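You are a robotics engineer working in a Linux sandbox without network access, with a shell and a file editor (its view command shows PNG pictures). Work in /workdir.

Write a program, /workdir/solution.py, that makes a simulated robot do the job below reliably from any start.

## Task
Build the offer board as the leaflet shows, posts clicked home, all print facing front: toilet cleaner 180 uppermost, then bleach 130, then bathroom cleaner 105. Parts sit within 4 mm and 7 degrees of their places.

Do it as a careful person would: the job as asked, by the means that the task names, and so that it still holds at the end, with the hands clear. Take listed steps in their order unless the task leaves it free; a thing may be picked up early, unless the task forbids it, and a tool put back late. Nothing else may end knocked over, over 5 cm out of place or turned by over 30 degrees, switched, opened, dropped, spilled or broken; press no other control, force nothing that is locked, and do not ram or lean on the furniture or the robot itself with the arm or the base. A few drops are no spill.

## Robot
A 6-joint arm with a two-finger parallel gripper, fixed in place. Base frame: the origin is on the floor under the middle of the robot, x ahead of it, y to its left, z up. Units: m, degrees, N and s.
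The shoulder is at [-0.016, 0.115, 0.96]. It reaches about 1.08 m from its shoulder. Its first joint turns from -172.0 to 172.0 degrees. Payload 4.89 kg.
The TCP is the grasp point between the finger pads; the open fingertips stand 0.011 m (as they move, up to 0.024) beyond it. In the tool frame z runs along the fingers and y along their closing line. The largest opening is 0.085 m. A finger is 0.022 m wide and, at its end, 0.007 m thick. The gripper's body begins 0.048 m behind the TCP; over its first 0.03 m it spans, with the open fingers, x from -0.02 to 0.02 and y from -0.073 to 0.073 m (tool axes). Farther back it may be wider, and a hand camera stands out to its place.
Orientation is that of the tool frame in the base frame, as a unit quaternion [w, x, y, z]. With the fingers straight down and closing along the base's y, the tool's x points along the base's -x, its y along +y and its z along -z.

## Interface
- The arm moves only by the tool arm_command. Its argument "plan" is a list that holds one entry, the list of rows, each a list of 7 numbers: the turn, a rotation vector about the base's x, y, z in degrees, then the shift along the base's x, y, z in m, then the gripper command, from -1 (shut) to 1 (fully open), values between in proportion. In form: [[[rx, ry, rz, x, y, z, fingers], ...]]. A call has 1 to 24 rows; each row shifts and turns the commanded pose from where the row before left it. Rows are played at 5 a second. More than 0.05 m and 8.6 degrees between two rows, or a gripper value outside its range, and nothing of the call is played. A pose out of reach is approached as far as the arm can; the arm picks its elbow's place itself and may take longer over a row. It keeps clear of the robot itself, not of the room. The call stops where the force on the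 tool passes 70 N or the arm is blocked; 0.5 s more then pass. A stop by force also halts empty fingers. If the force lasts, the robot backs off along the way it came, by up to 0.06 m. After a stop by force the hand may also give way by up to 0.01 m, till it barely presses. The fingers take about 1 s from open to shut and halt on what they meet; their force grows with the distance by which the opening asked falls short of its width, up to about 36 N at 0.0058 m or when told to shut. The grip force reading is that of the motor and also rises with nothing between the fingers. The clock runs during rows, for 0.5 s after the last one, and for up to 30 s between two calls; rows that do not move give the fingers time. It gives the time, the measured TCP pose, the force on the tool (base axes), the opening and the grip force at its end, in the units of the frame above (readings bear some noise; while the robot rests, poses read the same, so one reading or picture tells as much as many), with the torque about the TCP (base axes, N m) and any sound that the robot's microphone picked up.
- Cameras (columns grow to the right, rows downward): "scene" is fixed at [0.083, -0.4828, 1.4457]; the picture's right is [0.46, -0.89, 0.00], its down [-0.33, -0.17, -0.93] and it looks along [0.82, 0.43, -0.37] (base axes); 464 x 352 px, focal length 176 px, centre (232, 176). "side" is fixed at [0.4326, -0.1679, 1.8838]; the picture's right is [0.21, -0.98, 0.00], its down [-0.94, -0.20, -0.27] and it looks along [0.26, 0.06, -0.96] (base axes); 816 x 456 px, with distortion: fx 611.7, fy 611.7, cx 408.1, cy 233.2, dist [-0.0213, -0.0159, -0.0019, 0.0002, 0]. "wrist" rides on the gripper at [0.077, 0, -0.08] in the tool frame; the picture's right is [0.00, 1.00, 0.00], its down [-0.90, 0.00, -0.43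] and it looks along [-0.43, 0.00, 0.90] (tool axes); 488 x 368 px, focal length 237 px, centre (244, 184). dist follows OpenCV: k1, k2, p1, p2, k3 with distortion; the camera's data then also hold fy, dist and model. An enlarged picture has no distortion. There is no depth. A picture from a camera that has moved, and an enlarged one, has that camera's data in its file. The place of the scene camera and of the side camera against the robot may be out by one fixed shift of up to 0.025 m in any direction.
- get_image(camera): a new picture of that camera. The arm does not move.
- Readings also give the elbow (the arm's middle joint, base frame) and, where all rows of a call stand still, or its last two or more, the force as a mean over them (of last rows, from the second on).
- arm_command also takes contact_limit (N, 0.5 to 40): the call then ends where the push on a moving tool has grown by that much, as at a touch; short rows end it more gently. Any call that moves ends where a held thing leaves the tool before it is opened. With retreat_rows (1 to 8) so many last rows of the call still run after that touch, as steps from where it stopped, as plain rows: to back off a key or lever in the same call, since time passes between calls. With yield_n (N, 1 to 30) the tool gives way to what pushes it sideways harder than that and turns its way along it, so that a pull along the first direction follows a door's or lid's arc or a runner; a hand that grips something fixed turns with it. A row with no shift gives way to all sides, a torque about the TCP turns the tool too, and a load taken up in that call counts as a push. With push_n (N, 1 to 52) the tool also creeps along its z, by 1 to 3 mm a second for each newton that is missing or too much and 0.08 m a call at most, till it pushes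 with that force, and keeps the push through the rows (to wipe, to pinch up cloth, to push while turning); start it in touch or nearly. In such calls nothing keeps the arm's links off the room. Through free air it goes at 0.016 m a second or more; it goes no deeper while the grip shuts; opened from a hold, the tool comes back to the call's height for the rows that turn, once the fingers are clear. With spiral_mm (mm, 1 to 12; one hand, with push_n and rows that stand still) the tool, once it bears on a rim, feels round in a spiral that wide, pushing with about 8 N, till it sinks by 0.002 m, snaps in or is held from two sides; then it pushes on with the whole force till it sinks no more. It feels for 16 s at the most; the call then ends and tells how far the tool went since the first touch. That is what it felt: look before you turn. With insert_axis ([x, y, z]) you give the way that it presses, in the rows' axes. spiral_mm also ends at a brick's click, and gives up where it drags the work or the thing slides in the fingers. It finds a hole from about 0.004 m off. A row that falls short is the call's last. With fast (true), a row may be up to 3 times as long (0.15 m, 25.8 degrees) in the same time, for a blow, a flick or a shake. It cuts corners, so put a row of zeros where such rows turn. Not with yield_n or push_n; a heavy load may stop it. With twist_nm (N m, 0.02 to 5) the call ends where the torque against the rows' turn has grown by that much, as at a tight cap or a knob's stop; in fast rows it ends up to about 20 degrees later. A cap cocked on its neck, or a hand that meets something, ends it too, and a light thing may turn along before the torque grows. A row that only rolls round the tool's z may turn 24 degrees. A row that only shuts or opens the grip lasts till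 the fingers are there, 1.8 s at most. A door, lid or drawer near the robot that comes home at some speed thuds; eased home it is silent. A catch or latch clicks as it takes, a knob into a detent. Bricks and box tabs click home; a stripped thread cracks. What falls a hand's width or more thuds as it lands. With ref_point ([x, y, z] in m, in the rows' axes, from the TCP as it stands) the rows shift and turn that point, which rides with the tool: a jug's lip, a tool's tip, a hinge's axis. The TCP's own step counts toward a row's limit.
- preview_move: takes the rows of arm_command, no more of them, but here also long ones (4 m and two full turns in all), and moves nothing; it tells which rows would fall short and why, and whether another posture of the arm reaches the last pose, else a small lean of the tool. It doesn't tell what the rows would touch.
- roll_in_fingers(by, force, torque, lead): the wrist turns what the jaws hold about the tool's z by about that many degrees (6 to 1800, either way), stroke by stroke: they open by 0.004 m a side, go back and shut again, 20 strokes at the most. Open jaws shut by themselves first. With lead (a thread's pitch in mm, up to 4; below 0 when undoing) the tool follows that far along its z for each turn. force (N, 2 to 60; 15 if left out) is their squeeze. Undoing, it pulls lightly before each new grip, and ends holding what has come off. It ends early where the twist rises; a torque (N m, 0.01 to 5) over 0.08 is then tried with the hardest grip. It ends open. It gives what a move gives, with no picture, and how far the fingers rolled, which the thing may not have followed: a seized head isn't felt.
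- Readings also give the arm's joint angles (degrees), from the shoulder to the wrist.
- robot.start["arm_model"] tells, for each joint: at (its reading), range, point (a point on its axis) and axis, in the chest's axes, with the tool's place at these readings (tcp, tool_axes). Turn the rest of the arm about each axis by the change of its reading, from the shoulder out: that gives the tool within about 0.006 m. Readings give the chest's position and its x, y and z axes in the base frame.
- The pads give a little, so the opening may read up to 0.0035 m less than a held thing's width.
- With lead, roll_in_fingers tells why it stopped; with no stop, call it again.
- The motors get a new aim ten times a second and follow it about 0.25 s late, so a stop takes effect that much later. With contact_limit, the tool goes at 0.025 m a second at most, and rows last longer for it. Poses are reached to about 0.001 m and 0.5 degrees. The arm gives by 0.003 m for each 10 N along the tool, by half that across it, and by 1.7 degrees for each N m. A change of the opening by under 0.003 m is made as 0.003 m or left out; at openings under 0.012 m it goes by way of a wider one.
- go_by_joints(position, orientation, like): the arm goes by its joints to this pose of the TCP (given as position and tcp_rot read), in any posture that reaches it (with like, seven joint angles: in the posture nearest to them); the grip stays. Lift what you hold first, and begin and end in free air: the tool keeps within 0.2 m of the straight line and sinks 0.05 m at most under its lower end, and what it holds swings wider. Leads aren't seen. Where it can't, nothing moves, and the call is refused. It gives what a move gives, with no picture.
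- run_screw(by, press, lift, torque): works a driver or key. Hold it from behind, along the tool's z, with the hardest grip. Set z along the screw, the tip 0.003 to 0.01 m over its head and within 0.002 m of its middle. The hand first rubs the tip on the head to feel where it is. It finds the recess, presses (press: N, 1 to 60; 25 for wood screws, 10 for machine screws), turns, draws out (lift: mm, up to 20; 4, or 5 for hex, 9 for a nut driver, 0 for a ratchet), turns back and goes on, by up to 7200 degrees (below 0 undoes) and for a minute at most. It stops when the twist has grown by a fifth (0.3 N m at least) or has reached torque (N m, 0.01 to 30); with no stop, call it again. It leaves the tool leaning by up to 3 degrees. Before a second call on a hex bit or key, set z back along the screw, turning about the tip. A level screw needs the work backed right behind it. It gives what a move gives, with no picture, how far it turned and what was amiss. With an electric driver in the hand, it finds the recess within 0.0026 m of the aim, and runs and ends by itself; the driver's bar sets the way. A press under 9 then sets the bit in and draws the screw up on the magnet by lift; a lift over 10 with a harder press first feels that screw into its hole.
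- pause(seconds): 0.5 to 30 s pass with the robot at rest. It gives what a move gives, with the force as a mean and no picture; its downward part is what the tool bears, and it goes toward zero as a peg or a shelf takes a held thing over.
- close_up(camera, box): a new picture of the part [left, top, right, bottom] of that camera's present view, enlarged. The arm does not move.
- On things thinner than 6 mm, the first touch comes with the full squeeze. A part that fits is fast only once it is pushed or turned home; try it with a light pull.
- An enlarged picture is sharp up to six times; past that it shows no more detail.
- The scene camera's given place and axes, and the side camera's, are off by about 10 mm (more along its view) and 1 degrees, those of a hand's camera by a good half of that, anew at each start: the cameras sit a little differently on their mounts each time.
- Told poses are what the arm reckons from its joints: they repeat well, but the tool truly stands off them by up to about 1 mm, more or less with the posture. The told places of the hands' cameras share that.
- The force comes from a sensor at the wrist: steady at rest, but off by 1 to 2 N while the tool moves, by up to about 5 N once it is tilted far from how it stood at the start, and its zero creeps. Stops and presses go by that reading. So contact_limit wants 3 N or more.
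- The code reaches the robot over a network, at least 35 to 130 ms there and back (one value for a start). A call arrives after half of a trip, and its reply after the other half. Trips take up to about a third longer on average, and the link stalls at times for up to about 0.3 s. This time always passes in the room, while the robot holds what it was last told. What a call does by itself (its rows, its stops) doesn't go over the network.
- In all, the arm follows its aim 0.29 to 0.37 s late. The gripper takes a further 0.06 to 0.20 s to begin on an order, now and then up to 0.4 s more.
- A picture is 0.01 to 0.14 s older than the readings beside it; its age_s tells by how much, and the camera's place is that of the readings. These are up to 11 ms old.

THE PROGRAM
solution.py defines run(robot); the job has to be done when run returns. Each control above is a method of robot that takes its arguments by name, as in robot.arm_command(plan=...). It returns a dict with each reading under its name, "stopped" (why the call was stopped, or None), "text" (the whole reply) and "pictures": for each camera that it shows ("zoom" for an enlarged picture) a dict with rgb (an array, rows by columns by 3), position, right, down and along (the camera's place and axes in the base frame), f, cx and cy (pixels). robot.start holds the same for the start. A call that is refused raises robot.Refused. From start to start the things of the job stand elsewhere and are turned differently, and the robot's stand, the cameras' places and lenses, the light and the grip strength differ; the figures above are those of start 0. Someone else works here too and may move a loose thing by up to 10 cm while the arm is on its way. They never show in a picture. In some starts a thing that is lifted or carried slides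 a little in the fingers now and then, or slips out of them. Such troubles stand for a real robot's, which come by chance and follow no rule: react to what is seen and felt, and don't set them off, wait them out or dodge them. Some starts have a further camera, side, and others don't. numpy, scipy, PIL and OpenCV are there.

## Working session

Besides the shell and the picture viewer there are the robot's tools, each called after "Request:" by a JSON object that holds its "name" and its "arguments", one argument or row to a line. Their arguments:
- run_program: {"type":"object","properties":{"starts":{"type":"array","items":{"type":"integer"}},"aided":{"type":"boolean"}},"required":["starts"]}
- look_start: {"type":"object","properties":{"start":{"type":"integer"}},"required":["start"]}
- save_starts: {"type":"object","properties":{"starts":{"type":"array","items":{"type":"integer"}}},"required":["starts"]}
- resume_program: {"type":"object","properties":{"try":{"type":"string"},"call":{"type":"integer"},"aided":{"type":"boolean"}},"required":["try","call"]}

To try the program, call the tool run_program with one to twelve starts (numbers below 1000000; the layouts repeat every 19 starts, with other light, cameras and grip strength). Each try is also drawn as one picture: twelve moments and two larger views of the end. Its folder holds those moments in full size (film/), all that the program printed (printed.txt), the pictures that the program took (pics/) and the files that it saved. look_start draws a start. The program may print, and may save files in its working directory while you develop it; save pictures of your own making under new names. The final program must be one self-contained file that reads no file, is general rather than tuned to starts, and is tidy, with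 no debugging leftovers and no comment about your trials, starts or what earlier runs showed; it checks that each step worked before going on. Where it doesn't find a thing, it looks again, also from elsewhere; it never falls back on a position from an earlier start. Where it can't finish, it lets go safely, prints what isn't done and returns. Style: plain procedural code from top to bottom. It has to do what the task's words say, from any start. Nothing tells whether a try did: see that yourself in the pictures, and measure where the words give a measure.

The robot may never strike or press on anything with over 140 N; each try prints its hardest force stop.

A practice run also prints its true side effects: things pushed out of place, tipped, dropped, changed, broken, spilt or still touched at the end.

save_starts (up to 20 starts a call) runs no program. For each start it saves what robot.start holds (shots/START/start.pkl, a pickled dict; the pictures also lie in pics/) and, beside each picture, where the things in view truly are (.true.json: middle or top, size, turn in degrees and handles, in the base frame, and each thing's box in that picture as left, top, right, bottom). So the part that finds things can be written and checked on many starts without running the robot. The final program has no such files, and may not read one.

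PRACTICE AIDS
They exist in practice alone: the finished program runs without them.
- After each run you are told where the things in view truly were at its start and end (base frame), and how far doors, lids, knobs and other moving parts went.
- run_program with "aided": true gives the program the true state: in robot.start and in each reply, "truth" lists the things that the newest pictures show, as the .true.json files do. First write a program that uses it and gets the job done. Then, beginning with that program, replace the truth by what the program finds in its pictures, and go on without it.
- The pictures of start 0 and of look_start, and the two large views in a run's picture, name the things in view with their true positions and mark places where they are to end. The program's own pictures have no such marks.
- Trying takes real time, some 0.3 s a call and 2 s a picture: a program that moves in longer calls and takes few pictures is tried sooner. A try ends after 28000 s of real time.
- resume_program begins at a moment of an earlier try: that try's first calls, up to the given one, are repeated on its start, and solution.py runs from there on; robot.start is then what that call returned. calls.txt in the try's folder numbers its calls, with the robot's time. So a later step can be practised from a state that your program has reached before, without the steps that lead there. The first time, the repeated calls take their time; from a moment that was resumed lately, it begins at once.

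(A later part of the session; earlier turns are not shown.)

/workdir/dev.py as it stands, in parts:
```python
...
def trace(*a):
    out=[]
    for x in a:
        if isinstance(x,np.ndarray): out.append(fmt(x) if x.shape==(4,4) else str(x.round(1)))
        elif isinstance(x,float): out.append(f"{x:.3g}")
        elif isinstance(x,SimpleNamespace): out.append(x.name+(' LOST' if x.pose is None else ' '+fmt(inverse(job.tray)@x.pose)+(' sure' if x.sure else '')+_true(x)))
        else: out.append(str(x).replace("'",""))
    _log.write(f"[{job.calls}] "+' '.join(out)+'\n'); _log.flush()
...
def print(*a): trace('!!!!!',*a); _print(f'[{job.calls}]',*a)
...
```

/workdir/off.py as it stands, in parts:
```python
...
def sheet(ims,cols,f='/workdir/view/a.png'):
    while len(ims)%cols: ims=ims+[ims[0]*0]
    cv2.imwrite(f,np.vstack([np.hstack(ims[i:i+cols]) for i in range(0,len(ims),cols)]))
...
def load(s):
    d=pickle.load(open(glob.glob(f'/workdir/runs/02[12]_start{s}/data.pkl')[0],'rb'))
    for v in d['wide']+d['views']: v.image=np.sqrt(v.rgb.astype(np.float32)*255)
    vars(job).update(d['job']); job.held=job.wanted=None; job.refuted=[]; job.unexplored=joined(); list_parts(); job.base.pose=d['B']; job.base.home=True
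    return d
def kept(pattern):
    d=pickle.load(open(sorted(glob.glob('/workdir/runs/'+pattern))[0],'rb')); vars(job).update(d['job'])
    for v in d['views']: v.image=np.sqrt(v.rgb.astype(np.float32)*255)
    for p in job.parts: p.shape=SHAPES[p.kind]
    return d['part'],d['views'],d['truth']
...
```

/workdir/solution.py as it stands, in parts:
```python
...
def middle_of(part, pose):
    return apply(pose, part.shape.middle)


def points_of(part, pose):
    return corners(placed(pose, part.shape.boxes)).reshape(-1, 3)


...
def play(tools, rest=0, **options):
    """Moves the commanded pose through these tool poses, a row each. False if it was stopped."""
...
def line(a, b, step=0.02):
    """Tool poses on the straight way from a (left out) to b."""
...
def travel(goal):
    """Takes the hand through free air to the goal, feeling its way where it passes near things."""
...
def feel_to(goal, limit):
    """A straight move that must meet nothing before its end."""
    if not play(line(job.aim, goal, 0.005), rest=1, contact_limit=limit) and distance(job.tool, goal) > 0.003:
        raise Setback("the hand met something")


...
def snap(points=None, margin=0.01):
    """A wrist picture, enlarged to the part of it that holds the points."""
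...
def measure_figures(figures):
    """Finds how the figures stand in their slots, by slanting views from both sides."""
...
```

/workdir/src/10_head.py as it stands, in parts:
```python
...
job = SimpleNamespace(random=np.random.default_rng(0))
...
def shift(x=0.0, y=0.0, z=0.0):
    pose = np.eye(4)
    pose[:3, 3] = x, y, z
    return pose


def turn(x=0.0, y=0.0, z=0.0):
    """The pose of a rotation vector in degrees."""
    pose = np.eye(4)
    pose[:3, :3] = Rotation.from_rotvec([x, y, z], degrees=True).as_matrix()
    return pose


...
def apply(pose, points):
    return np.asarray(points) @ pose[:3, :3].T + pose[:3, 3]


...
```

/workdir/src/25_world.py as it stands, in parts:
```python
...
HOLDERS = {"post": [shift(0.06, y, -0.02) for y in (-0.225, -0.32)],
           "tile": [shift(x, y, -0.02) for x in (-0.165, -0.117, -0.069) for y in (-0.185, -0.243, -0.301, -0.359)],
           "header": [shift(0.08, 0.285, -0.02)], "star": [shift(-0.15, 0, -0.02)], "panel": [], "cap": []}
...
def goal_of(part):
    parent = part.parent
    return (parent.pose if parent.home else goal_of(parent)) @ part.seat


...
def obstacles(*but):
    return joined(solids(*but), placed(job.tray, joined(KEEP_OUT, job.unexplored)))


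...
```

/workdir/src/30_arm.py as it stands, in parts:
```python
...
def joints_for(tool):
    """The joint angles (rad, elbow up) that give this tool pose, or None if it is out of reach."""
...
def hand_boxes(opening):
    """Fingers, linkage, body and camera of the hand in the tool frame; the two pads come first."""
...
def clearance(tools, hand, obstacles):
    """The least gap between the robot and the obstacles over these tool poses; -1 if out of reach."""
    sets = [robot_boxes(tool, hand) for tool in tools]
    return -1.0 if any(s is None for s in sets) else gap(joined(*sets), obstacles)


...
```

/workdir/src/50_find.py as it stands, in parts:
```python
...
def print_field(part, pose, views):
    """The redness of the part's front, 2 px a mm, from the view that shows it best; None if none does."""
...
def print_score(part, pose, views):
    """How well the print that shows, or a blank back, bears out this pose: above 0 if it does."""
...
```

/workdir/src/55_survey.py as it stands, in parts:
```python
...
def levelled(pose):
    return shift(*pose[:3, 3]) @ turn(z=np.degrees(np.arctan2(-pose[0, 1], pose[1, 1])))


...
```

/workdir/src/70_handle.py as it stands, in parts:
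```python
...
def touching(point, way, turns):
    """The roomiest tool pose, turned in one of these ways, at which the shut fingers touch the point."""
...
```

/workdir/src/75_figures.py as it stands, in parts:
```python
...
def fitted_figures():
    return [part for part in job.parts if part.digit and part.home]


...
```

```bash
cd /workdir && cat off.py; ls runs/028_start66/*.pkl | grep -E "053|039" ; sed -n 262,282p runs/028_start66/log.txt | cut -c1-220
```

```text
import glob,pickle,time,sys,json
exec(''.join(open(f).read() for f in sorted(glob.glob('/workdir/src/[0-8]*.py'))))
np.set_printoptions(suppress=True,linewidth=170,precision=4)
def fmt(T): return f"{(T[:3,3]*1000).round(1)}{turn_between(np.eye(4),T).round(1)}"
VERBOSE=[False]
def trace(*a):
    if VERBOSE[0]: print(*[fmt(x) if isinstance(x,np.ndarray) and x.shape==(4,4) else f'{x:.3g}' if isinstance(x,float) else (x.name+(' LOST' if x.pose is None else fmt(inverse(job.tray)@x.pose))) if isinstance(x,SimpleNamespace) else x for x in a])
def keep(*a): pass
def overlay(view,items,k=1,blockers=joined()):
    im=cv2.resize(view.rgb[:,:,::-1],None,fx=k,fy=k,interpolation=cv2.INTER_CUBIC)
    for model,T in items:
        pts,_,_=edge_points(model,T,view,blockers)
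        for u in project(view,apply(T,pts))[0]: cv2.circle(im,tuple(map(int,((u+.5)*k-.5)*16)),14,(255,0,255),-1,cv2.LINE_AA,4)
    return im
def sheet(ims,cols,f='/workdir/view/a.png'):
    while len(ims)%cols: ims=ims+[ims[0]*0]
    cv2.imwrite(f,np.vstack([np.hstack(ims[i:i+cols]) for i in range(0,len(ims),cols)]))
def truth(s):
    out={}
    for f in glob.glob(f'/workdir/shots/{s%19}/pics/*.true.json'):
        for t in json.load(open(f))['things']: out[(t['name'],tuple(t['centre']))]=t
    return list(out.values())
def load(s):
    d=pickle.load(open(glob.glob(f'/workdir/runs/02[12]_start{s}/data.pkl')[0],'rb'))
    for v in d['wide']+d['views']: v.image=np.sqrt(v.rgb.astype(np.float32)*255)
    vars(job).update(d['job']); job.held=job.wanted=None; job.refuted=[]; job.unexplored=joined(); list_parts(); job.base.pose=d['B']; job.base.home=True
    return d
def kept(pattern):
    d=pickle.load(open(sorted(glob.glob('/workdir/runs/'+pattern))[0],'rb')); vars(job).update(d['job'])
    for v in d['views']: v.image=np.sqrt(v.rgb.astype(np.float32)*255)
    for p in job.parts: p.shape=SHAPES[p.kind]
    return d['part'],d['views'],d['truth']
STARTS=[41,42,45,47,49,50,51,53,54,39,44,56]
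runs/028_start66/k0392_search.pkl
runs/028_start66/k0534_inspect.pkl
runs/028_start66/k0536_before.pkl
[374] seated [ 0.2 -0.   0.1][ 0.4 -0.1 -0.1]
[378] left 0.806 0.123 [ 0.8 -0.   0.2][ 0.2 -7.7 -0.1]
[378] ===== figure 8 for the toilet cleaner [-19.9 -35.9 103. ][ 0.2 -8.1 -0.3] sure err[ 0.  0. -1.] tilt 8/8
[378] ===== figure 0 for the toilet cleaner [ -69.8 -300.4  -19.6][-0.1  0.4 -0. ] sure err[ 0.  2. -0.] tilt 0/0
[378] move figure 0 for the toilet cleaner [ -69.8 -300.4  -19.6][-0.1  0.4 -0. ] sure err[ 0.  2. -0.] tilt 0/0 0.541 [-0.   1.5 46.8][124.7 124.7  -5.4] to final
[380] before grip 0.852 0.981 16.6 [ 0.1 -0.3 -0. ][ 0.1 -0.  -0.3] other 16.8 [ 0.1 -0.4 -0.1][ 0.1 -0.  -0.3]
[382] gripped 0.0047 [-0.   1.8  1.5] [-0.3  0.3  0.1][ 0.1 -0.3 -0.1]
[384] heard  thud
[384] STOPPED stopped in row 18: the held thing left the tool; the commanded pose is now the measured one
[384] !!!!! figure 0 for the toilet cleaner: it slipped out of the fingers
[385] ===== figure 0 for the toilet cleaner LOST
[392] find figure 0 for the toilet cleaner [0.29/-0.02/0, 0.32/-0.01/0, 0.00/0.00/-0, 0.25/-0.03/0, 0.28/0.00/0, 0.43/-0.03/0, 0.44/-0.01/0, 0.41/0.00/0, 0.68/0.13/0, 0.15/0.06/-0, 0.47/0.77/7, 0.31/0.52/2, 0.45/-0.02/0,
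[392] seen figure 0 for the toilet cleaner [ -20.1 -172.9  -20.1][  8.3 -67.5   5.7] err[-1.  1.  1.] tilt 68/69
[392] find star [0.61/0.94/70]
[392] seen star [-150.1    0.1  -20. ][  0.1  -0.4 180. ] err[ 0.  1. -1.] tilt 0/0
[392] find spare figure 2 [0.60/0.90/8]
[392] seen spare figure 2 [-165.5 -242.8  -19.7][0.1 0.3 0.2]
[392] find spare figure 4 [0.55/0.88/6]
[392] seen spare figure 4 [-117.5 -300.6  -19.7][0.3 0.1 0.8]
[392] find spare figure 7 [0.66/0.89/15]
[392] seen spare figure 7 [ -68.7 -185.2  -19.8][-0.3 -0.6 -0.1] sure
```

```bash
cd /workdir && cat > /tmp/s1.py <<'E'
exec(open('/workdir/off.py').read())
ims=[];fs=[]
for k in ('k0392_search','k0534_inspect'):
    part,views,tr=kept('028_start66/'+k+'.pkl')
    star=[p for p in job.parts if p.kind=='star'][0]
    true=job.tray@HOLDERS['star'][0]
    for v in views: ims.append(v.rgb[:,:,::-1])
    for P in (true,true@turn(z=180)):
        f=print_field(star,P,views)
        print(k,None if f is None else (f.std(),f.mean()),print_score(star,P,views))
sheet(ims,3)
E
python /tmp/s1.py
```

```text
k0392_search None -0.28952372
k0392_search (np.float32(0.12238093), np.float32(1.2256746)) 0.3
k0534_inspect None -0.12038748
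k0534_inspect (np.float32(0.08009687), np.float32(1.363195)) 0.24077496
```

View /workdir/view/a.png

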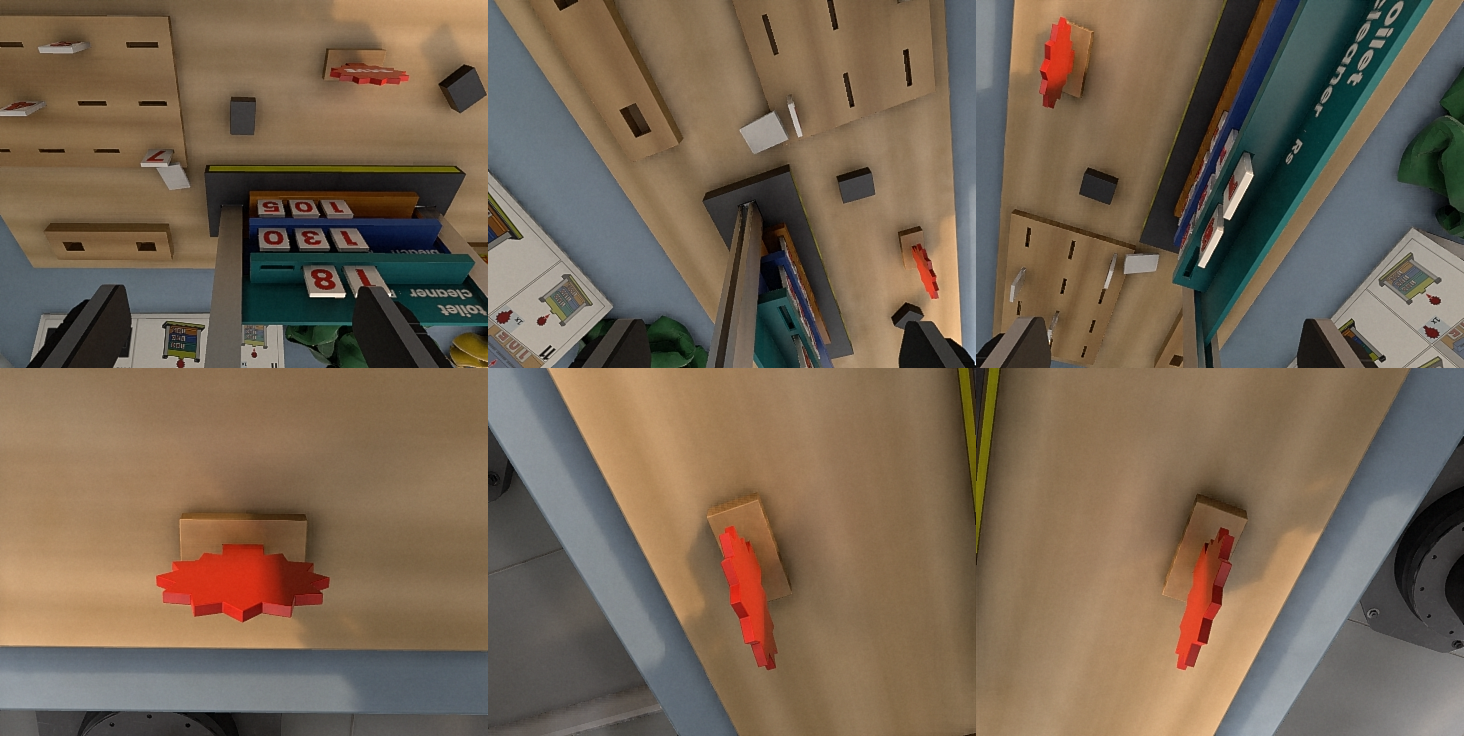

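```bash
cd /workdir && for s in 67 61; do grep -E "tipped" runs/028_start$s/log.txt | cut -c1-120; done; cat /tmp/tl.py; python /tmp/tl.py 028_start62 | cut -c1-200 | head -50
```

```text
[548] tipped figure 1 for the bathroom cleaner 2.5 [-0.2 -0.2 -0.6]
[552] tipped figure 0 for the bathroom cleaner 2.5 [-0.  -0.2  0.2]
[556] tipped figure 5 for the bathroom cleaner 2.5 [ 0.3  0.6 -0.1]
[560] tipped figure 1 for the bleach 2.5 [ 0.8  0.4 -0.2]
[564] tipped figure 3 for the bleach 2.5 [-0.2 -0.7  0.4]
[568] tipped figure 0 for the bleach 2.5 [ 0.2  0.  -0.7]
[572] tipped figure 1 for the toilet cleaner 2.5 [-1.   0.1 -0. ]
[576] tipped figure 8 for the toilet cleaner 2.5 [-0.4  0.4 -0. ]
[580] tipped figure 0 for the toilet cleaner 2.5 [-0.1  0.4 -0.4]
[605] tipped figure 1 for the bathroom cleaner 3.5 [-0.4 -0.3 -0.1]
[609] tipped figure 5 for the bathroom cleaner 3.5 [-0.3  0.  -0.1]
[613] tipped figure 3 for the bleach 3.5 [-0.3  0.7  0.5]
[617] tipped figure 1 for the toilet cleaner 3.5 [-0.8  0.2 -0.6]
[641] tipped figure 1 for the bathroom cleaner 4.5 [ 0.2 -0.1  0.6]
[645] tipped figure 5 for the bathroom cleaner 4.5 [-0.6 -0.8 -0.1]
[649] tipped figure 3 for the bleach 4.5 [-0.   0.6  0.5]
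[653] tipped figure 0 for the bleach 4.5 [-0.3 -0.3 -0.4]
[657] tipped figure 1 for the toilet cleaner 4.5 [-0.2  0.7 -0.6]
[681] tipped figure 1 for the bathroom cleaner 5.5 [ 0.4 -0.3 -0.1]
[685] tipped figure 5 for the bathroom cleaner 5.5 [-0.5  0.8 -0.8]
[709] tipped figure 5 for the bathroom cleaner 6.5 [ 0.7  0.2 -0.2]
[539] tipped figure 1 for the bathroom cleaner 2.5 [0.5 0.4 0. ]
[543] tipped figure 0 for the bathroom cleaner 2.5 [ 1.2  0.2 -0.8]
[547] tipped figure 5 for the bathroom cleaner 2.5 [0.1 0.  0.2]
[551] tipped figure 1 for the bleach 2.5 [-0.2 -0.9 -0.3]
[555] tipped figure 3 for the bleach 2.5 [-0.3  0.1  0.9]
[559] tipped figure 0 for the bleach 2.5 [0.1 0.2 0. ]
[563] tipped figure 1 for the toilet cleaner 2.5 [ 0.1 -0.  -0.4]
[567] tipped figure 8 for the toilet cleaner 2.5 [0.1 0.6 0.4]
[571] tipped figure 0 for the toilet cleaner 2.5 [ 0.2 -0.2  0.2]
[595] tipped figure 5 for the bathroom cleaner 3.5 [0.1 0.1 0.3]
[599] tipped figure 1 for the bleach 3.5 [0.2 0.2 0.6]
[603] tipped figure 3 for the bleach 3.5 [ 0.1 -0.4 -0.3]
[607] tipped figure 0 for the bleach 3.5 [-0.   0.2 -0.2]
[611] tipped figure 1 for the toilet cleaner 3.5 [0.1 0.3 0.2]
[635] tipped figure 5 for the bathroom cleaner 4.5 [-0.8 -0.1  0.3]
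[639] tipped figure 3 for the bleach 4.5 [-0.  -0.6  1. ]
[643] tipped figure 0 for the bleach 4.5 [-0.2 -0.2 -0. ]
[667] tipped figure 0 for the bleach 5.5 [-0.3  0.2  0.3]
[691] tipped figure 0 for the bleach 6.5 [-0.1  0.   0.6]
import pickle,glob,sys,re
for run in sys.argv[1:]:
    T={int(l.split()[0]):float(l.split()[1]) for l in open(f'/workdir/runs/{run}/calls.txt') if l[0].isdigit()}
    hist={}
    for f in sorted(glob.glob(f'/workdir/runs/{run}/k*.pkl')):
        d=pickle.load(open(f,'rb')); n=int(re.search(r'k(\d+)_',f).group(1)); b=d['job']['base'].pose[:3,3]
        for t in d['truth']:
            if 'tile' in t['name'] and t['centre'][2]>0.79 and abs(t['centre'][0]-b[0]+0.02)<0.006 and t['centre'][2]<0.9:
                key=(round((t['centre'][2]-0.794)/0.05),round((b[1]-t['centre'][1])/0.034))
                h=hist.setdefault(key,[])
                v=int(t['tilt']*(1 if t['centre'][0]-b[0]>-0.0206 else -1))
                if len(h)<2 or h[-1][1]!=v or h[-2][1]!=v: h.append((int(T.get(n,0)),v))
                else: h[-1]=(int(T.get(n,0)),v)
    print(run)
    for k in sorted(hist): print('  ',k,' '.join(f'{a}s:{b}' for a,b in hist[k]))
028_start62
   (0, 0) 381s:-7 631s:-7 645s:7 1149s:7
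   (0, 1) 426s:-7 631s:-7 645s:4 668s:4 685s:7 1149s:7
   (0, 2) 474s:-7 631s:-7 645s:4 668s:4 685s:7 1149s:7
   (1, 0) 366s:0 602s:-7 744s:-7 763s:-8 1077s:-8 1149s:-4
   (1, 1) 411s:0 645s:-7 744s:-7 763s:-8 1077s:-8 1149s:-4
   (1, 2) 456s:1 685s:-7 744s:-7 763s:-8 1077s:-8 1149s:-1
   (2, 0) 588s:0 809s:-7 832s:-7 846s:-8 1077s:-8 1149s:3
   (2, 1) 631s:0 846s:-8 1077s:-8 1149s:3
   (2, 2) 668s:1 885s:-8 1077s:-8 1149s:4
```

```bash
cd /workdir && cat exp.py; ls runs | tail -22; python - <<'E'
import pickle,glob
d=pickle.load(open(sorted(glob.glob('/workdir/runs/028_start62/k*.pkl'))[-1],'rb'))
print([t for t in d['truth'] if 'tile' in t['name']][0]); print([t for t in d['truth'] if 'orange' in t['name']][0])
E
sed -n '/===== bleach panel/,/===== figure 0 for the bleach/p' runs/028_start62/log.txt | cut -c1-170; awk '$2>560 && $2<690' runs/028_start62/calls.txt | cut -c1-60 | tr '\n' ';'
```

```text
RESUME='024_start20/ck0219.pkl'
def build():
    tiles=[p for p in job.parts if p.kind=='tile' and p.parent and p.parent.colour=='blue']
    for part in tiles: fit_part(part)
    lean_row_forward(tiles)
    tip_back(tiles[0],6); tip_back(tiles[2],6)
    lean_row_forward(tiles)
    stand_figures_up()
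023_start21
024_start20
024_start21
024_start24
024_start25
024_start29
024_start30
025_start20
026_start20
027_start20
028_start0
028_start58
028_start59
028_start60
028_start61
028_start62
028_start63
028_start64
028_start65
028_start66
028_start67
028_start68
{'name': 'figure one tile', 'centre': [0.74, -0.104, 0.844], 'size': [0.026, 0.005, 0.04], 'yaw': -90.0, 'tilt': 4, 'foot_top_z': [0.824, 0.864]}
{'name': 'orange offer panel', 'centre': [0.749, -0.103, 0.796], 'size': [0.215, 0.03, 0.05], 'yaw': -90.0, 'tilt': 0, 'foot_top_z': [0.771, 0.821]}
[215] ===== bleach panel [  1.2 285.4 -22. ][-0.  -0.  -0.2] err[ 0. -0. -0.] tilt 0/0
[222] find bleach panel [0.54/0.95/86, 0.54/0.95/86, 0.33/0.83/28, 0.29/0.37/5, 0.20/0.55/-0, 0.53/0.95/85, 0.54/0.95/86, 0.54/0.95/86, 0.54/0.95/86]
[222] inspected bleach panel [  1.  284.8 -22. ][-0. -0. -0.] sure err[ 0. -1. -0.] tilt 0/0
[222] move bleach panel [  1.  284.8 -22. ][-0. -0. -0.] sure err[ 0. -1. -0.] tilt 0/0 0.222 [  0.  -18.   48.9][-127.3 -127.3    0. ] to final
[224] before grip 0.525 0.959 27.3 [ 0.  -0.5  0. ][-0. -0.  0.] other 27.1 [ 0.  -0.5  0. ][-0. -0.  0.]
[226] gripped 0.0041 [-0.1 -0.1 -0.2] [-1.  -0.4  0.5][-0.  -0.2 -0. ]
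[230] in hand 0.6 12 [-0.2 -0.2 -0.1][-0.1  0.3  0.1]  0.609 12.3 [-0.3 -0.6 -0.9][0.1 0.4 0. ]
[230] parent 0.69 2.38 [ 0.1  0.2 -0. ][ 0.  0. -0.]
[231] settle [-0.6 -0.5 -1. ] [-0.1 -0.2 -0.1]
[232] settle [-0.4  0.7  0.2] [-0.1 -0.2 -0.1]
[233] settle [ 0.1 -0.2  0.2] [-0.  -0.3 -0.1]
[235] down [ 0.3 -0.5  0.6][0.1 0.2 0.1] [0.1 0.4 0.5]
[236] press -0.7 [ 0.3 -0.1  2.8]
[237] seated [-0.1 -0.1 -0. ][-0.1  0.1  0.1]
[240] left 0.541 0.857 [-0.5 -0.   0. ][-0.3  0.2 -0. ]
[240] ===== bleach panel [-0.8 -0.5 50.3][-0.3  0.2 -0. ] sure err[-1. -2.  0.] tilt 0/0
[240] ===== figure 1 for the bleach [-116.5 -243.3  -19.8][-0.3 -1.1  0.4] sure err[ 0. -1. -0.] tilt 1/0
[240] move figure 1 for the bleach [-116.5 -243.3  -19.8][-0.3 -1.1  0.4] sure err[ 0. -1. -0.] tilt 1/0 0.619 [ 0.   2.9 46.6][ 122.  -122.    10.7] to final
[244] before grip 0.623 0.97 10.7 [-0.1 -0.2  0. ][-0.1  0.2 -0.5] other 10.8 [-0.1 -0.2  0. ][-0.1  0.2 -0.5]
[246] gripped 0.0048 [-1.9  0.8  0.3] [1.6 0.4 0.1][-0.2 -0.3  0.2]
[250] in hand 0.579 7 [ 0.3  0.5 -0.1][ 0.6  0.3 -0.2]  0.618 8.11 [ 0.3  1.  -0.4][ 4.2  0.2 -0.1]
[250] parent 0.675 13.8 [-0.   1.2  0.1][ 0.1 -0.   0. ]
[251] settle [-0.2  0.2  0. ] [ 0.1 -0.   0.2]
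[252] down [ 1.1 -0.4 -0.6][-0.1  0.  -0.2] [0.2 0.1 1. ]
[253] press -0.1 [1.1 0.  3.7]
[254] seated [ 0.8 -0.1 -0.6][-0.1 -0.  -0.2]
[258] left 0.794 0.423 [ 0.5  0.5 -0.3][-0.1 -7.4  0.2]
[258] ===== figure 1 for the bleach [-20.4  -0.9  53.1][ 0.  -7.4  0.2] sure err[ 0. -0. -0.] tilt 7/7
[258] ===== figure 3 for the bleach [-117.2 -359.1  -19.7][-0.2 -0.4  1. ] sure err[-0. -1. -0.] tilt 0/0
[258] move figure 3 for the bleach [-117.2 -359.1  -19.7][-0.2 -0.4  1. ] sure err[-0. -1. -0.] tilt 0/0 0.883 [-0.   1.5 46.8][124.7 124.7  -5.4] to final
[262] before grip 0.714 0.978 12.6 [0.1 0.2 0.1][-0.   0.2 -0.9] other 12.7 [0.1 0.2 0.1][-0.   0.2 -1. ]
[264] gripped 0.0048 [-0.8 -0.   0.2] [0.1 0.1 1. ][ 0.4  0.2 -0.1]
[268] in hand 0.498 5.45 [0.2 0.2 0.2][ 0.5  0.1 -0.3]  0.495 5.38 [0.2 0.7 0.4][ 0.8  0.1 -0.3]
[268] parent 0.626 11.5 [-0.1 -1.   0.1][-0.  -0.   0.1]
[269] settle [ 0.2 -0.3  0.4] [ 0.3 -0.1 -0.2]
[270] down [ 0.7 -0.1  0. ][-0.3  0.1  0.2] [0.1 0.  0.5]
[271] press -0.1 [-0.  -0.   3.7]
[272] seated [-0.1  0.1  0. ][-0.3  0.1  0.2]
[276] left 0.76 0.215 [ 0.6 -0.   0.6][-0.3 -7.3 -0.1]
[276] ===== figure 3 for the bleach [-20.4 -36.3  54. ][-0.2 -7.3  0. ] sure err[ 0. -1.  1.] tilt 7/7
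[276] ===== figure 0 for the bleach [ -69.2 -243.3  -19.6][-0.2 -0.3  0.3] sure err[-0. -1.  0.] tilt 0/0
239 560.5 s arm_command;240 560.6 s close_up;241 566.5 s arm_command;242 572.0 s arm_command;243 574.0 s arm_command;244 574.1 s close_up;245 577.4 s arm_command;246 579.3 s arm_command;247 581.5 s arm_command;248 586.4 s arm_command;249 588.1 s arm_command;250 588.2 s close_up;251 591.8 s arm_command;252 593.4 s arm_command;253 594.6 s arm_command;254 595.9 s arm_command;255 597.1 s arm_command;256 598.7 s arm_command;257 602.0 s arm_command;258 602.0 s close_up;259 608.1 s arm_command;260 613.5 s arm_command;261 615.6 s arm_command;262 615.6 s close_up;263 619.1 s arm_command;264 621.0 s arm_command;265 623.2 s arm_command;266 628.5 s arm_command;267 631.2 s arm_command;268 631.3 s close_up;269 634.8 s arm_command;270 636.4 s arm_command;271 637.7 s arm_command;272 638.9 s arm_command;273 640.8 s arm_command;274 642.4 s arm_command;275 645.8 s arm_command;276 645.8 s close_up;277 651.7 s arm_command;278 651.8 s close_up;279 655.1 s arm_command;280 656.9 s arm_command;281 659.2 s arm_command;282 664.7 s arm_command;283 666.1 s arm_command;284 668.9 s arm_command;285 668.9 s close_up;286 672.6 s arm_command;287 674.4 s arm_command;288 676.1 s arm_command;289 677.4 s arm_command;290 678.6 s arm_command;291 680.4 s arm_command;292 682.1 s arm_command;293 685.3 s arm_command;294 685.4 s close_up;
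```

```bash
cd /workdir && tail -32 runs/028_start60/log.txt | head -16 | cut -c1-160; cat > /tmp/r1.py <<'E'
exec(open('/workdir/off.py').read())
for s in (60,65,64,61):
    f=sorted(glob.glob(f'/workdir/runs/028_start{s}/k*figure.pkl'))[-1]
    part,views,tr=kept(f.split('runs/')[1])
    print(s,job.tray[:3,3])
    figs=fitted_figures()
    for fig in (figs[0],figs[2],figs[6]):
      foot=levelled(goal_of(fig))
      for yaw in (0,30,-30,50,-50):
        row=[]
        for pitch in (20,25,30,35,40,45,55,65):
            tool=touching(apply(foot,(-0.0028,0,0.032)),X,[turn(z=yaw)@turn(y=-pitch)])
            j=joints_for(tool)
            c=clearance([tool],hand_boxes(0),obstacles(fig))
            c2=clearance([shift(x=-0.03)@tool],hand_boxes(0),obstacles(fig))
            row.append(f"{c*1000:5.0f}/{c2*1000:<5.0f}".replace('-1000','  X  '))
        print(fig.name[:22].ljust(22),f'{yaw:4d}',' '.join(row))
    if s==65: break
E
python /tmp/r1.py
```

```text
[439] left 0.629 0.779 [-1.1 -0.6  0.5][-0.4 -0.2 -0.6]
[439] ===== star [ -2.3  -0.9 191.9][-0.4 -0.2 -0.6] sure err[-0. -1. -1.] tilt 0/1
[460] figure 0.73 figure 1 for the bathroom cleaner [-20.   -2.    3.4][ 0.1 -7.2  0.1] sure err[-0. -0. -0.] tilt 7/7
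[460] figure 0.719 figure 0 for the bathroom cleaner [-20.  -36.3   3.4][ 0.  -7.3  0.1] sure err[-0. -0. -0.] tilt 7/7
[460] figure 0.656 figure 5 for the bathroom cleaner [-19.9 -69.9   3.4][ 0.  -7.3  0.1] sure err[-0. -0. -0.] tilt 7/7
[460] figure 0.769 figure 1 for the bleach [-20.1  -1.9  53. ][ 0.1 -8.1  0.1] sure err[ 0. -0. -1.] tilt 8/8
[460] figure 0.752 figure 3 for the bleach [-20.  -36.4  53. ][ 0.1 -8.2  0. ] sure err[ 0. -1. -1.] tilt 8/8
[460] figure 0.694 figure 0 for the bleach [-20.  -70.4  53. ][ 0.  -8.1  0.2] sure err[ 0. -1. -1.] tilt 8/8
[460] figure 0.806 figure 1 for the toilet cleaner [-20.   -1.8 103.1][ 0.1 -8.1  0. ] sure err[ 0.  0. -1.] tilt 8/8
[460] figure 0.773 figure 8 for the toilet cleaner [-20.  -35.9 103.1][ 0.1 -8.1 -0. ] sure err[ 0. -0. -1.] tilt 8/8
[460] figure 0.676 figure 0 for the toilet cleaner [-20.  -69.4 103.1][ 0.2 -8.2 -0. ] sure err[ 0. -1. -1.] tilt 8/8
[460] !!!!! Stopped: there is no free way for the arm
[460] !!!!! The offer board is built.
[461] end left post [  0.1 110.7 -14.5][-0.  0. -0.] sure
[461] end right post [  -0.6 -111.1  -14.5][-0.  -0.   0.1] sure
[461] end bathroom cleaner panel [-1.3 -1.   0.6][-0.1 -0.1  0.1] sure err[-1. -1.  0.] tilt 0/0
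60 [ 0.6121 -0.0022  0.7705]
figure 1 for the bathr    0     0/11        3/21        4/28        5/  X       6/  X     X  /  X     X  /  X     X  /  X  
figure 1 for the bathr   30   -15/9        -9/15       -8/22       -3/  X       1/  X     X  /  X     X  /  X     X  /  X  
figure 1 for the bathr  -30   -13/9        -9/15       -9/21       -4/26        2/28        7/26        9/22       -1/  X  
figure 1 for the bathr   50   -30/-5      -30/-5      -25/-2      -25/2       -21/6       -13/10       -9/17       -6/-1   
figure 1 for the bathr  -50   -17/-5      -19/-5      -25/-2      -26/2       -21/6       -15/10       -5/18       -6/-1   
figure 5 for the bathr    0    -0/11        3/21        4/  X       5/  X     X  /  X     X  /  X     X  /  X     X  /  X  
figure 5 for the bathr   30    -2/9         1/15        3/23        4/30        5/28        7/  X     X  /  X     X  /  X  
figure 5 for the bathr  -30   -14/9        -9/15       -9/21       -3/25        2/28        5/  X       9/  X     -10/  X  
figure 5 for the bathr   50   -12/9        -9/14       -6/19       -3/22        0/25        3/23        6/11      -10/-10  
figure 5 for the bathr  -50   -28/-5      -28/-5      -25/-2      -26/2       -21/6       -15/10       -9/16       -6/-4   
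figure 1 for the toile    0     5/27        8/27        8/27        8/27        8/27        8/  X     X  /  X     X  /  X  
figure 1 for the toile   30     1/29       10/28       10/28       10/29       10/29       10/29      X  /30      X  /  X  
figure 1 for the toile  -30     1/30        9/30        9/30        9/30        9/30        9/30        9/30        5/30   
figure 1 for the toile   50    -3/23       -3/25       -1/26        2/27        4/28        4/28        2/28       -1/28   
figure 1 for the toile  -50    -3/23       -3/25       -1/26        2/27        5/30        5/30        7/30        5/30   
65 [ 0.6124 -0.1019  0.7712]
figure 1 for the bathr    0     0/11        2/20        4/28        5/  X     X  /  X     X  /  X     X  /  X     X  /  X  
figure 1 for the bathr   30   -15/9        -9/14       -9/21       -4/25        1/28        5/26        9/22       -2/  X  
figure 1 for the bathr  -30   -14/9        -8/14       -8/21       -4/26        1/  X       6/  X       9/  X     X  /  X  
figure 1 for the bathr   50   -29/-5      -30/-5      -25/-2      -26/2       -21/5       -14/10       -9/16       -6/-2   
figure 1 for the bathr  -50   -17/-5      -19/-5      -24/-2      -26/2       -21/6       -15/10       -5/18       -6/-2   
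figure 5 for the bathr    0     0/10        2/20        3/28        5/28        6/  X       7/  X     X  /  X     X  /  X  
figure 5 for the bathr   30    -2/9         1/14        2/23        4/29        5/28        6/26        9/15       -3/-1   
figure 5 for the bathr  -30   -14/9        -8/14       -8/21       -4/25        1/  X       5/  X     X  /  X     X  /  X  
figure 5 for the bathr   50   -12/9        -8/14       -5/19       -2/23        1/25        2/23        6/11      -10/-10  
figure 5 for the bathr  -50   -28/-5      -29/-5      -25/-2      -26/2       -21/6       -15/10       -9/15       -6/-4   
figure 1 for the toile    0     5/27        8/27        8/27        8/27        8/  X       8/  X     X  /  X     X  /  X  
figure 1 for the toile   30     1/29       10/28       10/28       10/29       10/29       10/29        9/30        5/30   
figure 1 for the toile  -30     1/30        9/30        9/30        9/30        9/30        9/  X       9/  X       5/  X  
figure 1 for the toile   50    -3/23       -3/25       -1/26        2/27        4/28        4/28        2/28       -1/28   
figure 1 for the toile  -50    -3/23       -3/25       -1/26        2/27        5/30        5/30        7/30        5/30   
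```

```bash
cd /workdir && ls runs/028_start60/ck04*; python - <<'E'
import pickle
d=pickle.load(open('/workdir/shots/0/start.pkl','rb'))
for j in d['arm_model']['joints'] if 'joints' in d['arm_model'] else []: print(j['range'])
E
cat > exp.py <<'E'
RESUME='028_start60/ck0439.pkl'
def true_lean(fig):
    c=middle_of(fig,goal_of(fig)); t=min([t for t in _truth['now'] if 'tile' in t['name']],key=lambda t:np.linalg.norm(c-t['centre']))
    return f"{t['tilt']}@{(t['centre'][0]-c[0])*1000:.1f}"
def build():
    measure_figures(fitted_figures())
    figs=fitted_figures(); back=job.base.pose[:3,0]
    for k,fig in enumerate(figs):
        job.asked_opening=0.0
        foot=levelled(goal_of(fig))
        tool=touching(apply(foot,(-0.002,0,0.032)),back,[turn(y=-30)])
        travel(shift(*-0.02*back)@tool)
        feel_to(shift(*-0.007*back)@tool,5)
        out=[]
        top=(-1,0,1)[k%3]
        for x in [*np.arange(-6,top+0.1,1.0),*np.arange(top-0.5,-3.1,-0.5),-5,-7]:
            play(line(job.aim,shift(*x/1000*back)@tool,0.00025),rest=1)
            if k in (0,1,2,5): snap(points_of(fig,fig.pose))
            out.append(f"{x:.1f}>{(job.tool-tool)[:3,3]@back*1000:.1f}"+(':'+true_lean(fig) if k in (0,1,2,5) else ''))
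        trace('push',fig.name,' '.join(out))
        feel_to(shift(*-0.02*back)@tool,10)
    measure_figures(figs)
E
cat src/*.py dev.py exp.py > solution.py
```

```text
runs/028_start60/ck0409.pkl
runs/028_start60/ck0423.pkl
runs/028_start60/ck0439.pkl
```

Request:
{"name": "resume_program", "arguments": {
  "try": "028_start60",
  "call": 439,
  "aided": true
}}

```text
start 60: the program ran to its end; ended at 1411 s after 285 calls; force stops 0; side effects: none; picture: runs/029_start60/film.png
truly, at the start (base frame, m): orange offer panel middle [0.528, 0.329, 0.774], turned 77.0 degrees; figure one tile middle [0.495, -0.245, 0.771], turned -90.0 degrees; figure zero tile middle [0.543, -0.303, 0.771], turned -90.0 degrees; figure five tile middle [0.447, -0.361, 0.771], turned -90.0 degrees; blue offer panel middle [0.611, 0.312, 0.774], turned -84.0 degrees; figure one tile middle [0.447, -0.187, 0.771], turned -90.0 degrees; figure three tile middle [0.495, -0.361, 0.771], turned -90.0 degrees; figure zero tile middle [0.543, -0.245, 0.771], turned -90.0 degrees; teal offer panel middle [0.444, 0.283, 0.774], turned -90.0 degrees; figure one tile middle [0.543, -0.361, 0.771], turned -90.0 degrees; figure eight tile middle [0.447, -0.303, 0.771], turned -90.0 degrees; figure zero tile middle [0.495, -0.187, 0.771], turned -90.0 degrees; yellow header panel middle [0.692, 0.283, 0.777], turned -90.0 degrees; post cap middle [0.403, 0.042, 0.754], turned 141.0 degrees; post cap middle [0.691, -0.113, 0.757], turned 53.0 degrees; red star middle [0.462, -0.002, 0.788], turned -90.0 degrees
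truly, at the end (base frame, m): orange offer panel middle [0.6, -0.002, 0.796], turned -90.0 degrees; figure one tile middle [0.589, -0.004, 0.843], turned -90.0 degrees; figure zero tile middle [0.59, -0.071, 0.893], turned -90.0 degrees; figure five tile middle [0.59, -0.072, 0.794], turned -90.0 degrees; blue offer panel middle [0.599, -0.002, 0.846], turned -90.0 degrees; figure one tile middle [0.59, -0.004, 0.794], turned -90.0 degrees; figure three tile middle [0.589, -0.038, 0.843], turned -90.0 degrees; figure zero tile middle [0.589, -0.072, 0.843], turned -90.0 degrees; teal offer panel middle [0.599, -0.002, 0.896], turned -90.0 degrees; figure one tile middle [0.589, -0.004, 0.893], turned -90.0 degrees; figure eight tile middle [0.59, -0.038, 0.893], turned -90.0 degrees; figure zero tile middle [0.59, -0.038, 0.794], turned -90.0 degrees; yellow header panel middle [0.612, -0.002, 0.948], turned -90.0 degrees; post cap middle [0.612, -0.113, 0.97], turned 90.0 degrees; post cap middle [0.612, 0.109, 0.97], turned -90.0 degrees; red star middle [0.61, -0.002, 1.0], turned -90.0 degrees
{'arm_command': 403.8, 'all': 1589, 'close_up': 38.8, 'get_image': 2.4}
```

```bash
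cd /workdir; grep -E "push|\] figure" runs/029_start60/log.txt | cut -c1-330
```

```text
[460] figure 0.737 figure 1 for the bathroom cleaner [-20.   -2.1   3.5][-0.  -7.3  0.1] sure err[-0. -0. -0.] tilt 7/7
[460] figure 0.751 figure 0 for the bathroom cleaner [-19.9 -36.4   3.5][ 0.  -7.4  0. ] sure err[-0. -1. -0.] tilt 7/7
[460] figure 0.695 figure 5 for the bathroom cleaner [-19.9 -70.    3.4][ 0.  -7.2  0. ] sure err[-0. -0. -0.] tilt 7/7
[460] figure 0.79 figure 1 for the bleach [-20.   -2.   53.1][-0.  -8.4  0. ] sure err[ 0. -0. -1.] tilt 8/8
[460] figure 0.768 figure 3 for the bleach [-20.  -36.5  53.1][ 0.  -8.2  0. ] sure err[ 0. -1. -1.] tilt 8/8
[460] figure 0.724 figure 0 for the bleach [-19.9 -70.4  53.1][-0.  -8.1  0.1] sure err[ 0. -1. -1.] tilt 8/8
[460] figure 0.825 figure 1 for the toilet cleaner [-20.   -1.8 103.1][ 0.1 -8.1 -0. ] sure err[ 0. -0. -1.] tilt 8/8
[460] figure 0.805 figure 8 for the toilet cleaner [-20.  -35.9 103.1][ 0.1 -8.2  0. ] sure err[ 0. -0. -1.] tilt 8/8
[460] figure 0.686 figure 0 for the toilet cleaner [-20.1 -69.4 103.1][ 0.1 -8.  -0.2] sure err[ 0. -1. -1.] tilt 8/8
[487] push figure 1 for the bathroom cleaner -6.0>-6.9:7@-0.2 -5.0>-5.8:7@-0.2 -4.0>-5.4:7@-0.2 -3.0>-4.8:7@-0.2 -2.0>-3.8:7@-0.2 -1.0>-2.5:7@-0.2 -1.5>-3.3:7@-0.2 -2.0>-3.3:7@-0.2 -2.5>-3.3:7@-0.2 -3.0>-4.7:7@-0.2 -5.0>-5.7:7@-0.2 -7.0>-7.9:7@-0.2
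[522] push figure 0 for the bathroom cleaner -6.0>-6.4:7@-0.2 -5.0>-6.4:7@-0.2 -4.0>-5.4:7@-0.2 -3.0>-4.2:7@-0.2 -2.0>-3.1:7@-0.2 -1.0>-3.1:7@-0.2 0.0>-2.0:6@-0.2 -0.5>-2.0:6@-0.2 -1.0>-3.3:7@-0.2 -1.5>-3.2:7@-0.2 -2.0>-3.2:7@-0.2 -2.5>-4.3:7@-0.2 -3.0>-4.3:7@-0.2 -5.0>-5.5:7@-0.2 -7.0>-7.7:7@-0.2
[563] push figure 5 for the bathroom cleaner -6.0>-6.6:7@-0.3 -5.0>-5.7:7@-0.3 -4.0>-5.7:7@-0.3 -3.0>-4.4:7@-0.3 -2.0>-3.3:7@-0.3 -1.0>-3.4:7@-0.3 0.0>-2.1:6@-0.3 1.0>-1.4:4@0.7 0.5>-1.4:4@0.7 0.0>-2.0:6@-0.3 -0.5>-2.0:6@-0.3 -1.0>-2.0:6@-0.3 -1.5>-3.6:7@-0.3 -2.0>-3.6:7@-0.3 -2.5>-3.5:7@-0.3 -3.0>-4.4:7@-0.3 -5.0>-5.7:7@-0.3 -7
[580] push figure 1 for the bleach -6.0>-7.1 -5.0>-6.0 -4.0>-4.8 -3.0>-4.8 -2.0>-3.7 -1.0>-2.6 -1.5>-2.6 -2.0>-3.4 -2.5>-4.0 -3.0>-4.7 -5.0>-6.2 -7.0>-7.0
[600] push figure 3 for the bleach -6.0>-6.8 -5.0>-6.8 -4.0>-5.7 -3.0>-4.5 -2.0>-3.7 -1.0>-3.5 0.0>-2.2 -0.5>-2.2 -1.0>-2.2 -1.5>-3.3 -2.0>-3.3 -2.5>-4.6 -3.0>-4.7 -5.0>-5.6 -7.0>-7.8
[641] push figure 0 for the bleach -6.0>-7.3:8@-1.8 -5.0>-6.3:8@-1.8 -4.0>-5.2:8@-1.8 -3.0>-5.2:8@-1.8 -2.0>-3.8:8@-1.8 -1.0>-2.9:6@-0.8 0.0>-2.0:4@0.2 1.0>-1.8:4@0.2 0.5>-1.8:4@0.2 0.0>-2.0:4@0.2 -0.5>-3.0:6@-0.8 -1.0>-3.0:6@-0.8 -1.5>-3.0:6@-0.8 -2.0>-3.7:8@-1.8 -2.5>-3.7:8@-1.8 -3.0>-4.2:8@-1.8 -5.0>-6.1:8@-1.8 -7.0>-7.1:8@-1
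[658] push figure 1 for the toilet cleaner -6.0>-6.9 -5.0>-5.5 -4.0>-5.5 -3.0>-4.6 -2.0>-3.3 -1.0>-3.3 -1.5>-3.3 -2.0>-3.3 -2.5>-3.3 -3.0>-4.7 -5.0>-5.6 -7.0>-7.7
[678] push figure 8 for the toilet cleaner -6.0>-6.7 -5.0>-6.1 -4.0>-5.1 -3.0>-4.8 -2.0>-3.7 -1.0>-2.9 0.0>-1.4 -0.5>-2.4 -1.0>-2.3 -1.5>-3.1 -2.0>-3.9 -2.5>-3.9 -3.0>-3.9 -5.0>-5.9 -7.0>-7.4
[701] push figure 0 for the toilet cleaner -6.0>-7.2 -5.0>-6.0 -4.0>-5.1 -3.0>-3.7 -2.0>-3.8 -1.0>-2.9 0.0>-1.4 1.0>-1.4 0.5>-1.4 0.0>-1.4 -0.5>-1.4 -1.0>-2.8 -1.5>-2.8 -2.0>-3.7 -2.5>-3.7 -3.0>-3.7 -5.0>-5.8 -7.0>-7.1
[723] figure 0.74 figure 1 for the bathroom cleaner [-19.7  -2.2   3.4][-0.1 -7.5  0.1] sure err[-0. -0. -0.] tilt 8/7
[723] figure 0.764 figure 0 for the bathroom cleaner [-19.6 -36.5   3.4][-0.  -7.5  0.1] sure err[-0. -1. -0.] tilt 8/7
[723] figure 0.708 figure 5 for the bathroom cleaner [-19.6 -70.    3.3][ 0.  -7.3  0.1] sure err[-0. -0. -0.] tilt 7/7
[723] figure 0.786 figure 1 for the bleach [-19.8  -2.   53. ][-0.  -8.3  0. ] sure err[ 0. -0.  0.] tilt 8/9
[723] figure 0.785 figure 3 for the bleach [-19.7 -36.6  53. ][-0.  -8.6  0. ] sure err[ 0. -1.  0.] tilt 9/9
[723] figure 0.75 figure 0 for the bleach [-19.6 -70.4  53. ][ 0.  -8.7  0.1] sure err[ 0. -1.  0.] tilt 9/9
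[723] figure 0.801 figure 1 for the toilet cleaner [-19.6  -1.9 103. ][-0.  -8.6  0. ] sure err[ 1. -0.  0.] tilt 9/9
[723] figure 0.862 figure 8 for the toilet cleaner [-19.6 -36.  103. ][ 0.  -7.4  0. ] sure err[-0. -0.  0.] tilt 7/7
[723] figure 0.849 figure 0 for the toilet cleaner [-19.7 -69.5 103. ][ 0.  -6.9 -0. ] sure err[-0. -1.  0.] tilt 7/7
```

```bash
cd /workdir && cat > exp.py <<'E'
RESUME='028_start60/ck0439.pkl'
def true_lean(fig):
    c=middle_of(fig,goal_of(fig)); t=min([t for t in _truth['now'] if 'tile' in t['name']],key=lambda t:np.linalg.norm(c-t['centre']))
    return f"{t['tilt']}@{(t['centre'][0]-c[0])*1000:.0f}"
def build():
    figs=fitted_figures(); back=job.base.pose[:3,0]
    for k,top in ((0,0.5),(1,1.5),(2,2.5),(3,0.5),(4,1.5),(6,2.5)):
        fig=figs[k]
        job.asked_opening=0.0
        foot=levelled(goal_of(fig))
        tool=touching(apply(foot,(-0.002,0,0.032)),back,[turn(y=-30)])
        travel(shift(*-0.02*back)@tool)
        feel_to(shift(*-0.004*back)@tool,5)
        out=[]
        def at(): return (job.tool-tool)[:3,3]@back*1000
        def step(d):
            play(line(job.aim,shift(*d/1000*back)@job.aim,0.00025),rest=1)
            snap(points_of(fig,fig.pose))
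            out.append(f"{at():.1f}:{true_lean(fig)}")
        while at()<top-0.3 and len(out)<14: step(1.0)
        out.append(f"| aim {(job.aim-tool)[:3,3]@back*1000:.1f} {job.force.round(1)} {((job.tool-job.aim)[:3,3]*1000).round(1)}|")
        while at()>-2.5 and len(out)<24: step(-1.0)
        trace('push',fig.name,' '.join(out))
        feel_to(shift(*-0.02*back)@tool,10)
    measure_figures(figs)
E
cat src/*.py dev.py exp.py > solution.py
```

```text
(no output)
```

Request:
{"name": "resume_program", "arguments": {
  "try": "028_start60",
  "call": 439,
  "aided": true
}}

```text
start 60: the program ran to its end; ended at 1291 s after 222 calls; force stops 0; side effects: none; picture: runs/030_start60/film.png
truly, at the start (base frame, m): orange offer panel middle [0.528, 0.329, 0.774], turned 77.0 degrees; figure one tile middle [0.495, -0.245, 0.771], turned -90.0 degrees; figure zero tile middle [0.543, -0.303, 0.771], turned -90.0 degrees; figure five tile middle [0.447, -0.361, 0.771], turned -90.0 degrees; blue offer panel middle [0.611, 0.312, 0.774], turned -84.0 degrees; figure one tile middle [0.447, -0.187, 0.771], turned -90.0 degrees; figure three tile middle [0.495, -0.361, 0.771], turned -90.0 degrees; figure zero tile middle [0.543, -0.245, 0.771], turned -90.0 degrees; teal offer panel middle [0.444, 0.283, 0.774], turned -90.0 degrees; figure one tile middle [0.543, -0.361, 0.771], turned -90.0 degrees; figure eight tile middle [0.447, -0.303, 0.771], turned -90.0 degrees; figure zero tile middle [0.495, -0.187, 0.771], turned -90.0 degrees; yellow header panel middle [0.692, 0.283, 0.777], turned -90.0 degrees; post cap middle [0.403, 0.042, 0.754], turned 141.0 degrees; post cap middle [0.691, -0.113, 0.757], turned 53.0 degrees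; red star middle [0.462, -0.002, 0.788], turned -90.0 degrees
truly, at the end (base frame, m): orange offer panel middle [0.6, -0.002, 0.796], turned -90.0 degrees; figure one tile middle [0.591, -0.004, 0.844], turned -90.0 degrees; figure zero tile middle [0.589, -0.071, 0.893], turned -90.0 degrees; figure five tile middle [0.593, -0.072, 0.794], turned -90.0 degrees; blue offer panel middle [0.599, -0.002, 0.846], turned -90.0 degrees; figure one tile middle [0.591, -0.004, 0.794], turned -90.0 degrees; figure three tile middle [0.591, -0.039, 0.844], turned -90.0 degrees; figure zero tile middle [0.589, -0.072, 0.843], turned -90.0 degrees; teal offer panel middle [0.599, -0.002, 0.896], turned -90.0 degrees; figure one tile middle [0.593, -0.004, 0.894], turned -90.0 degrees; figure eight tile middle [0.589, -0.038, 0.893], turned -90.0 degrees; figure zero tile middle [0.59, -0.038, 0.794], turned -90.0 degrees; yellow header panel middle [0.612, -0.002, 0.948], turned -90.0 degrees; post cap middle [0.612, -0.113, 0.97], turned 90.0 degrees; post cap middle [0.612, 0.109, 0.97], turned -90.0 degrees; red star middle [0.61, -0.002, 1.0], turned -90.0 degrees
{'arm_command': 350.4, 'all': 414, 'close_up': 55.4, 'get_image': 2.7}
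```

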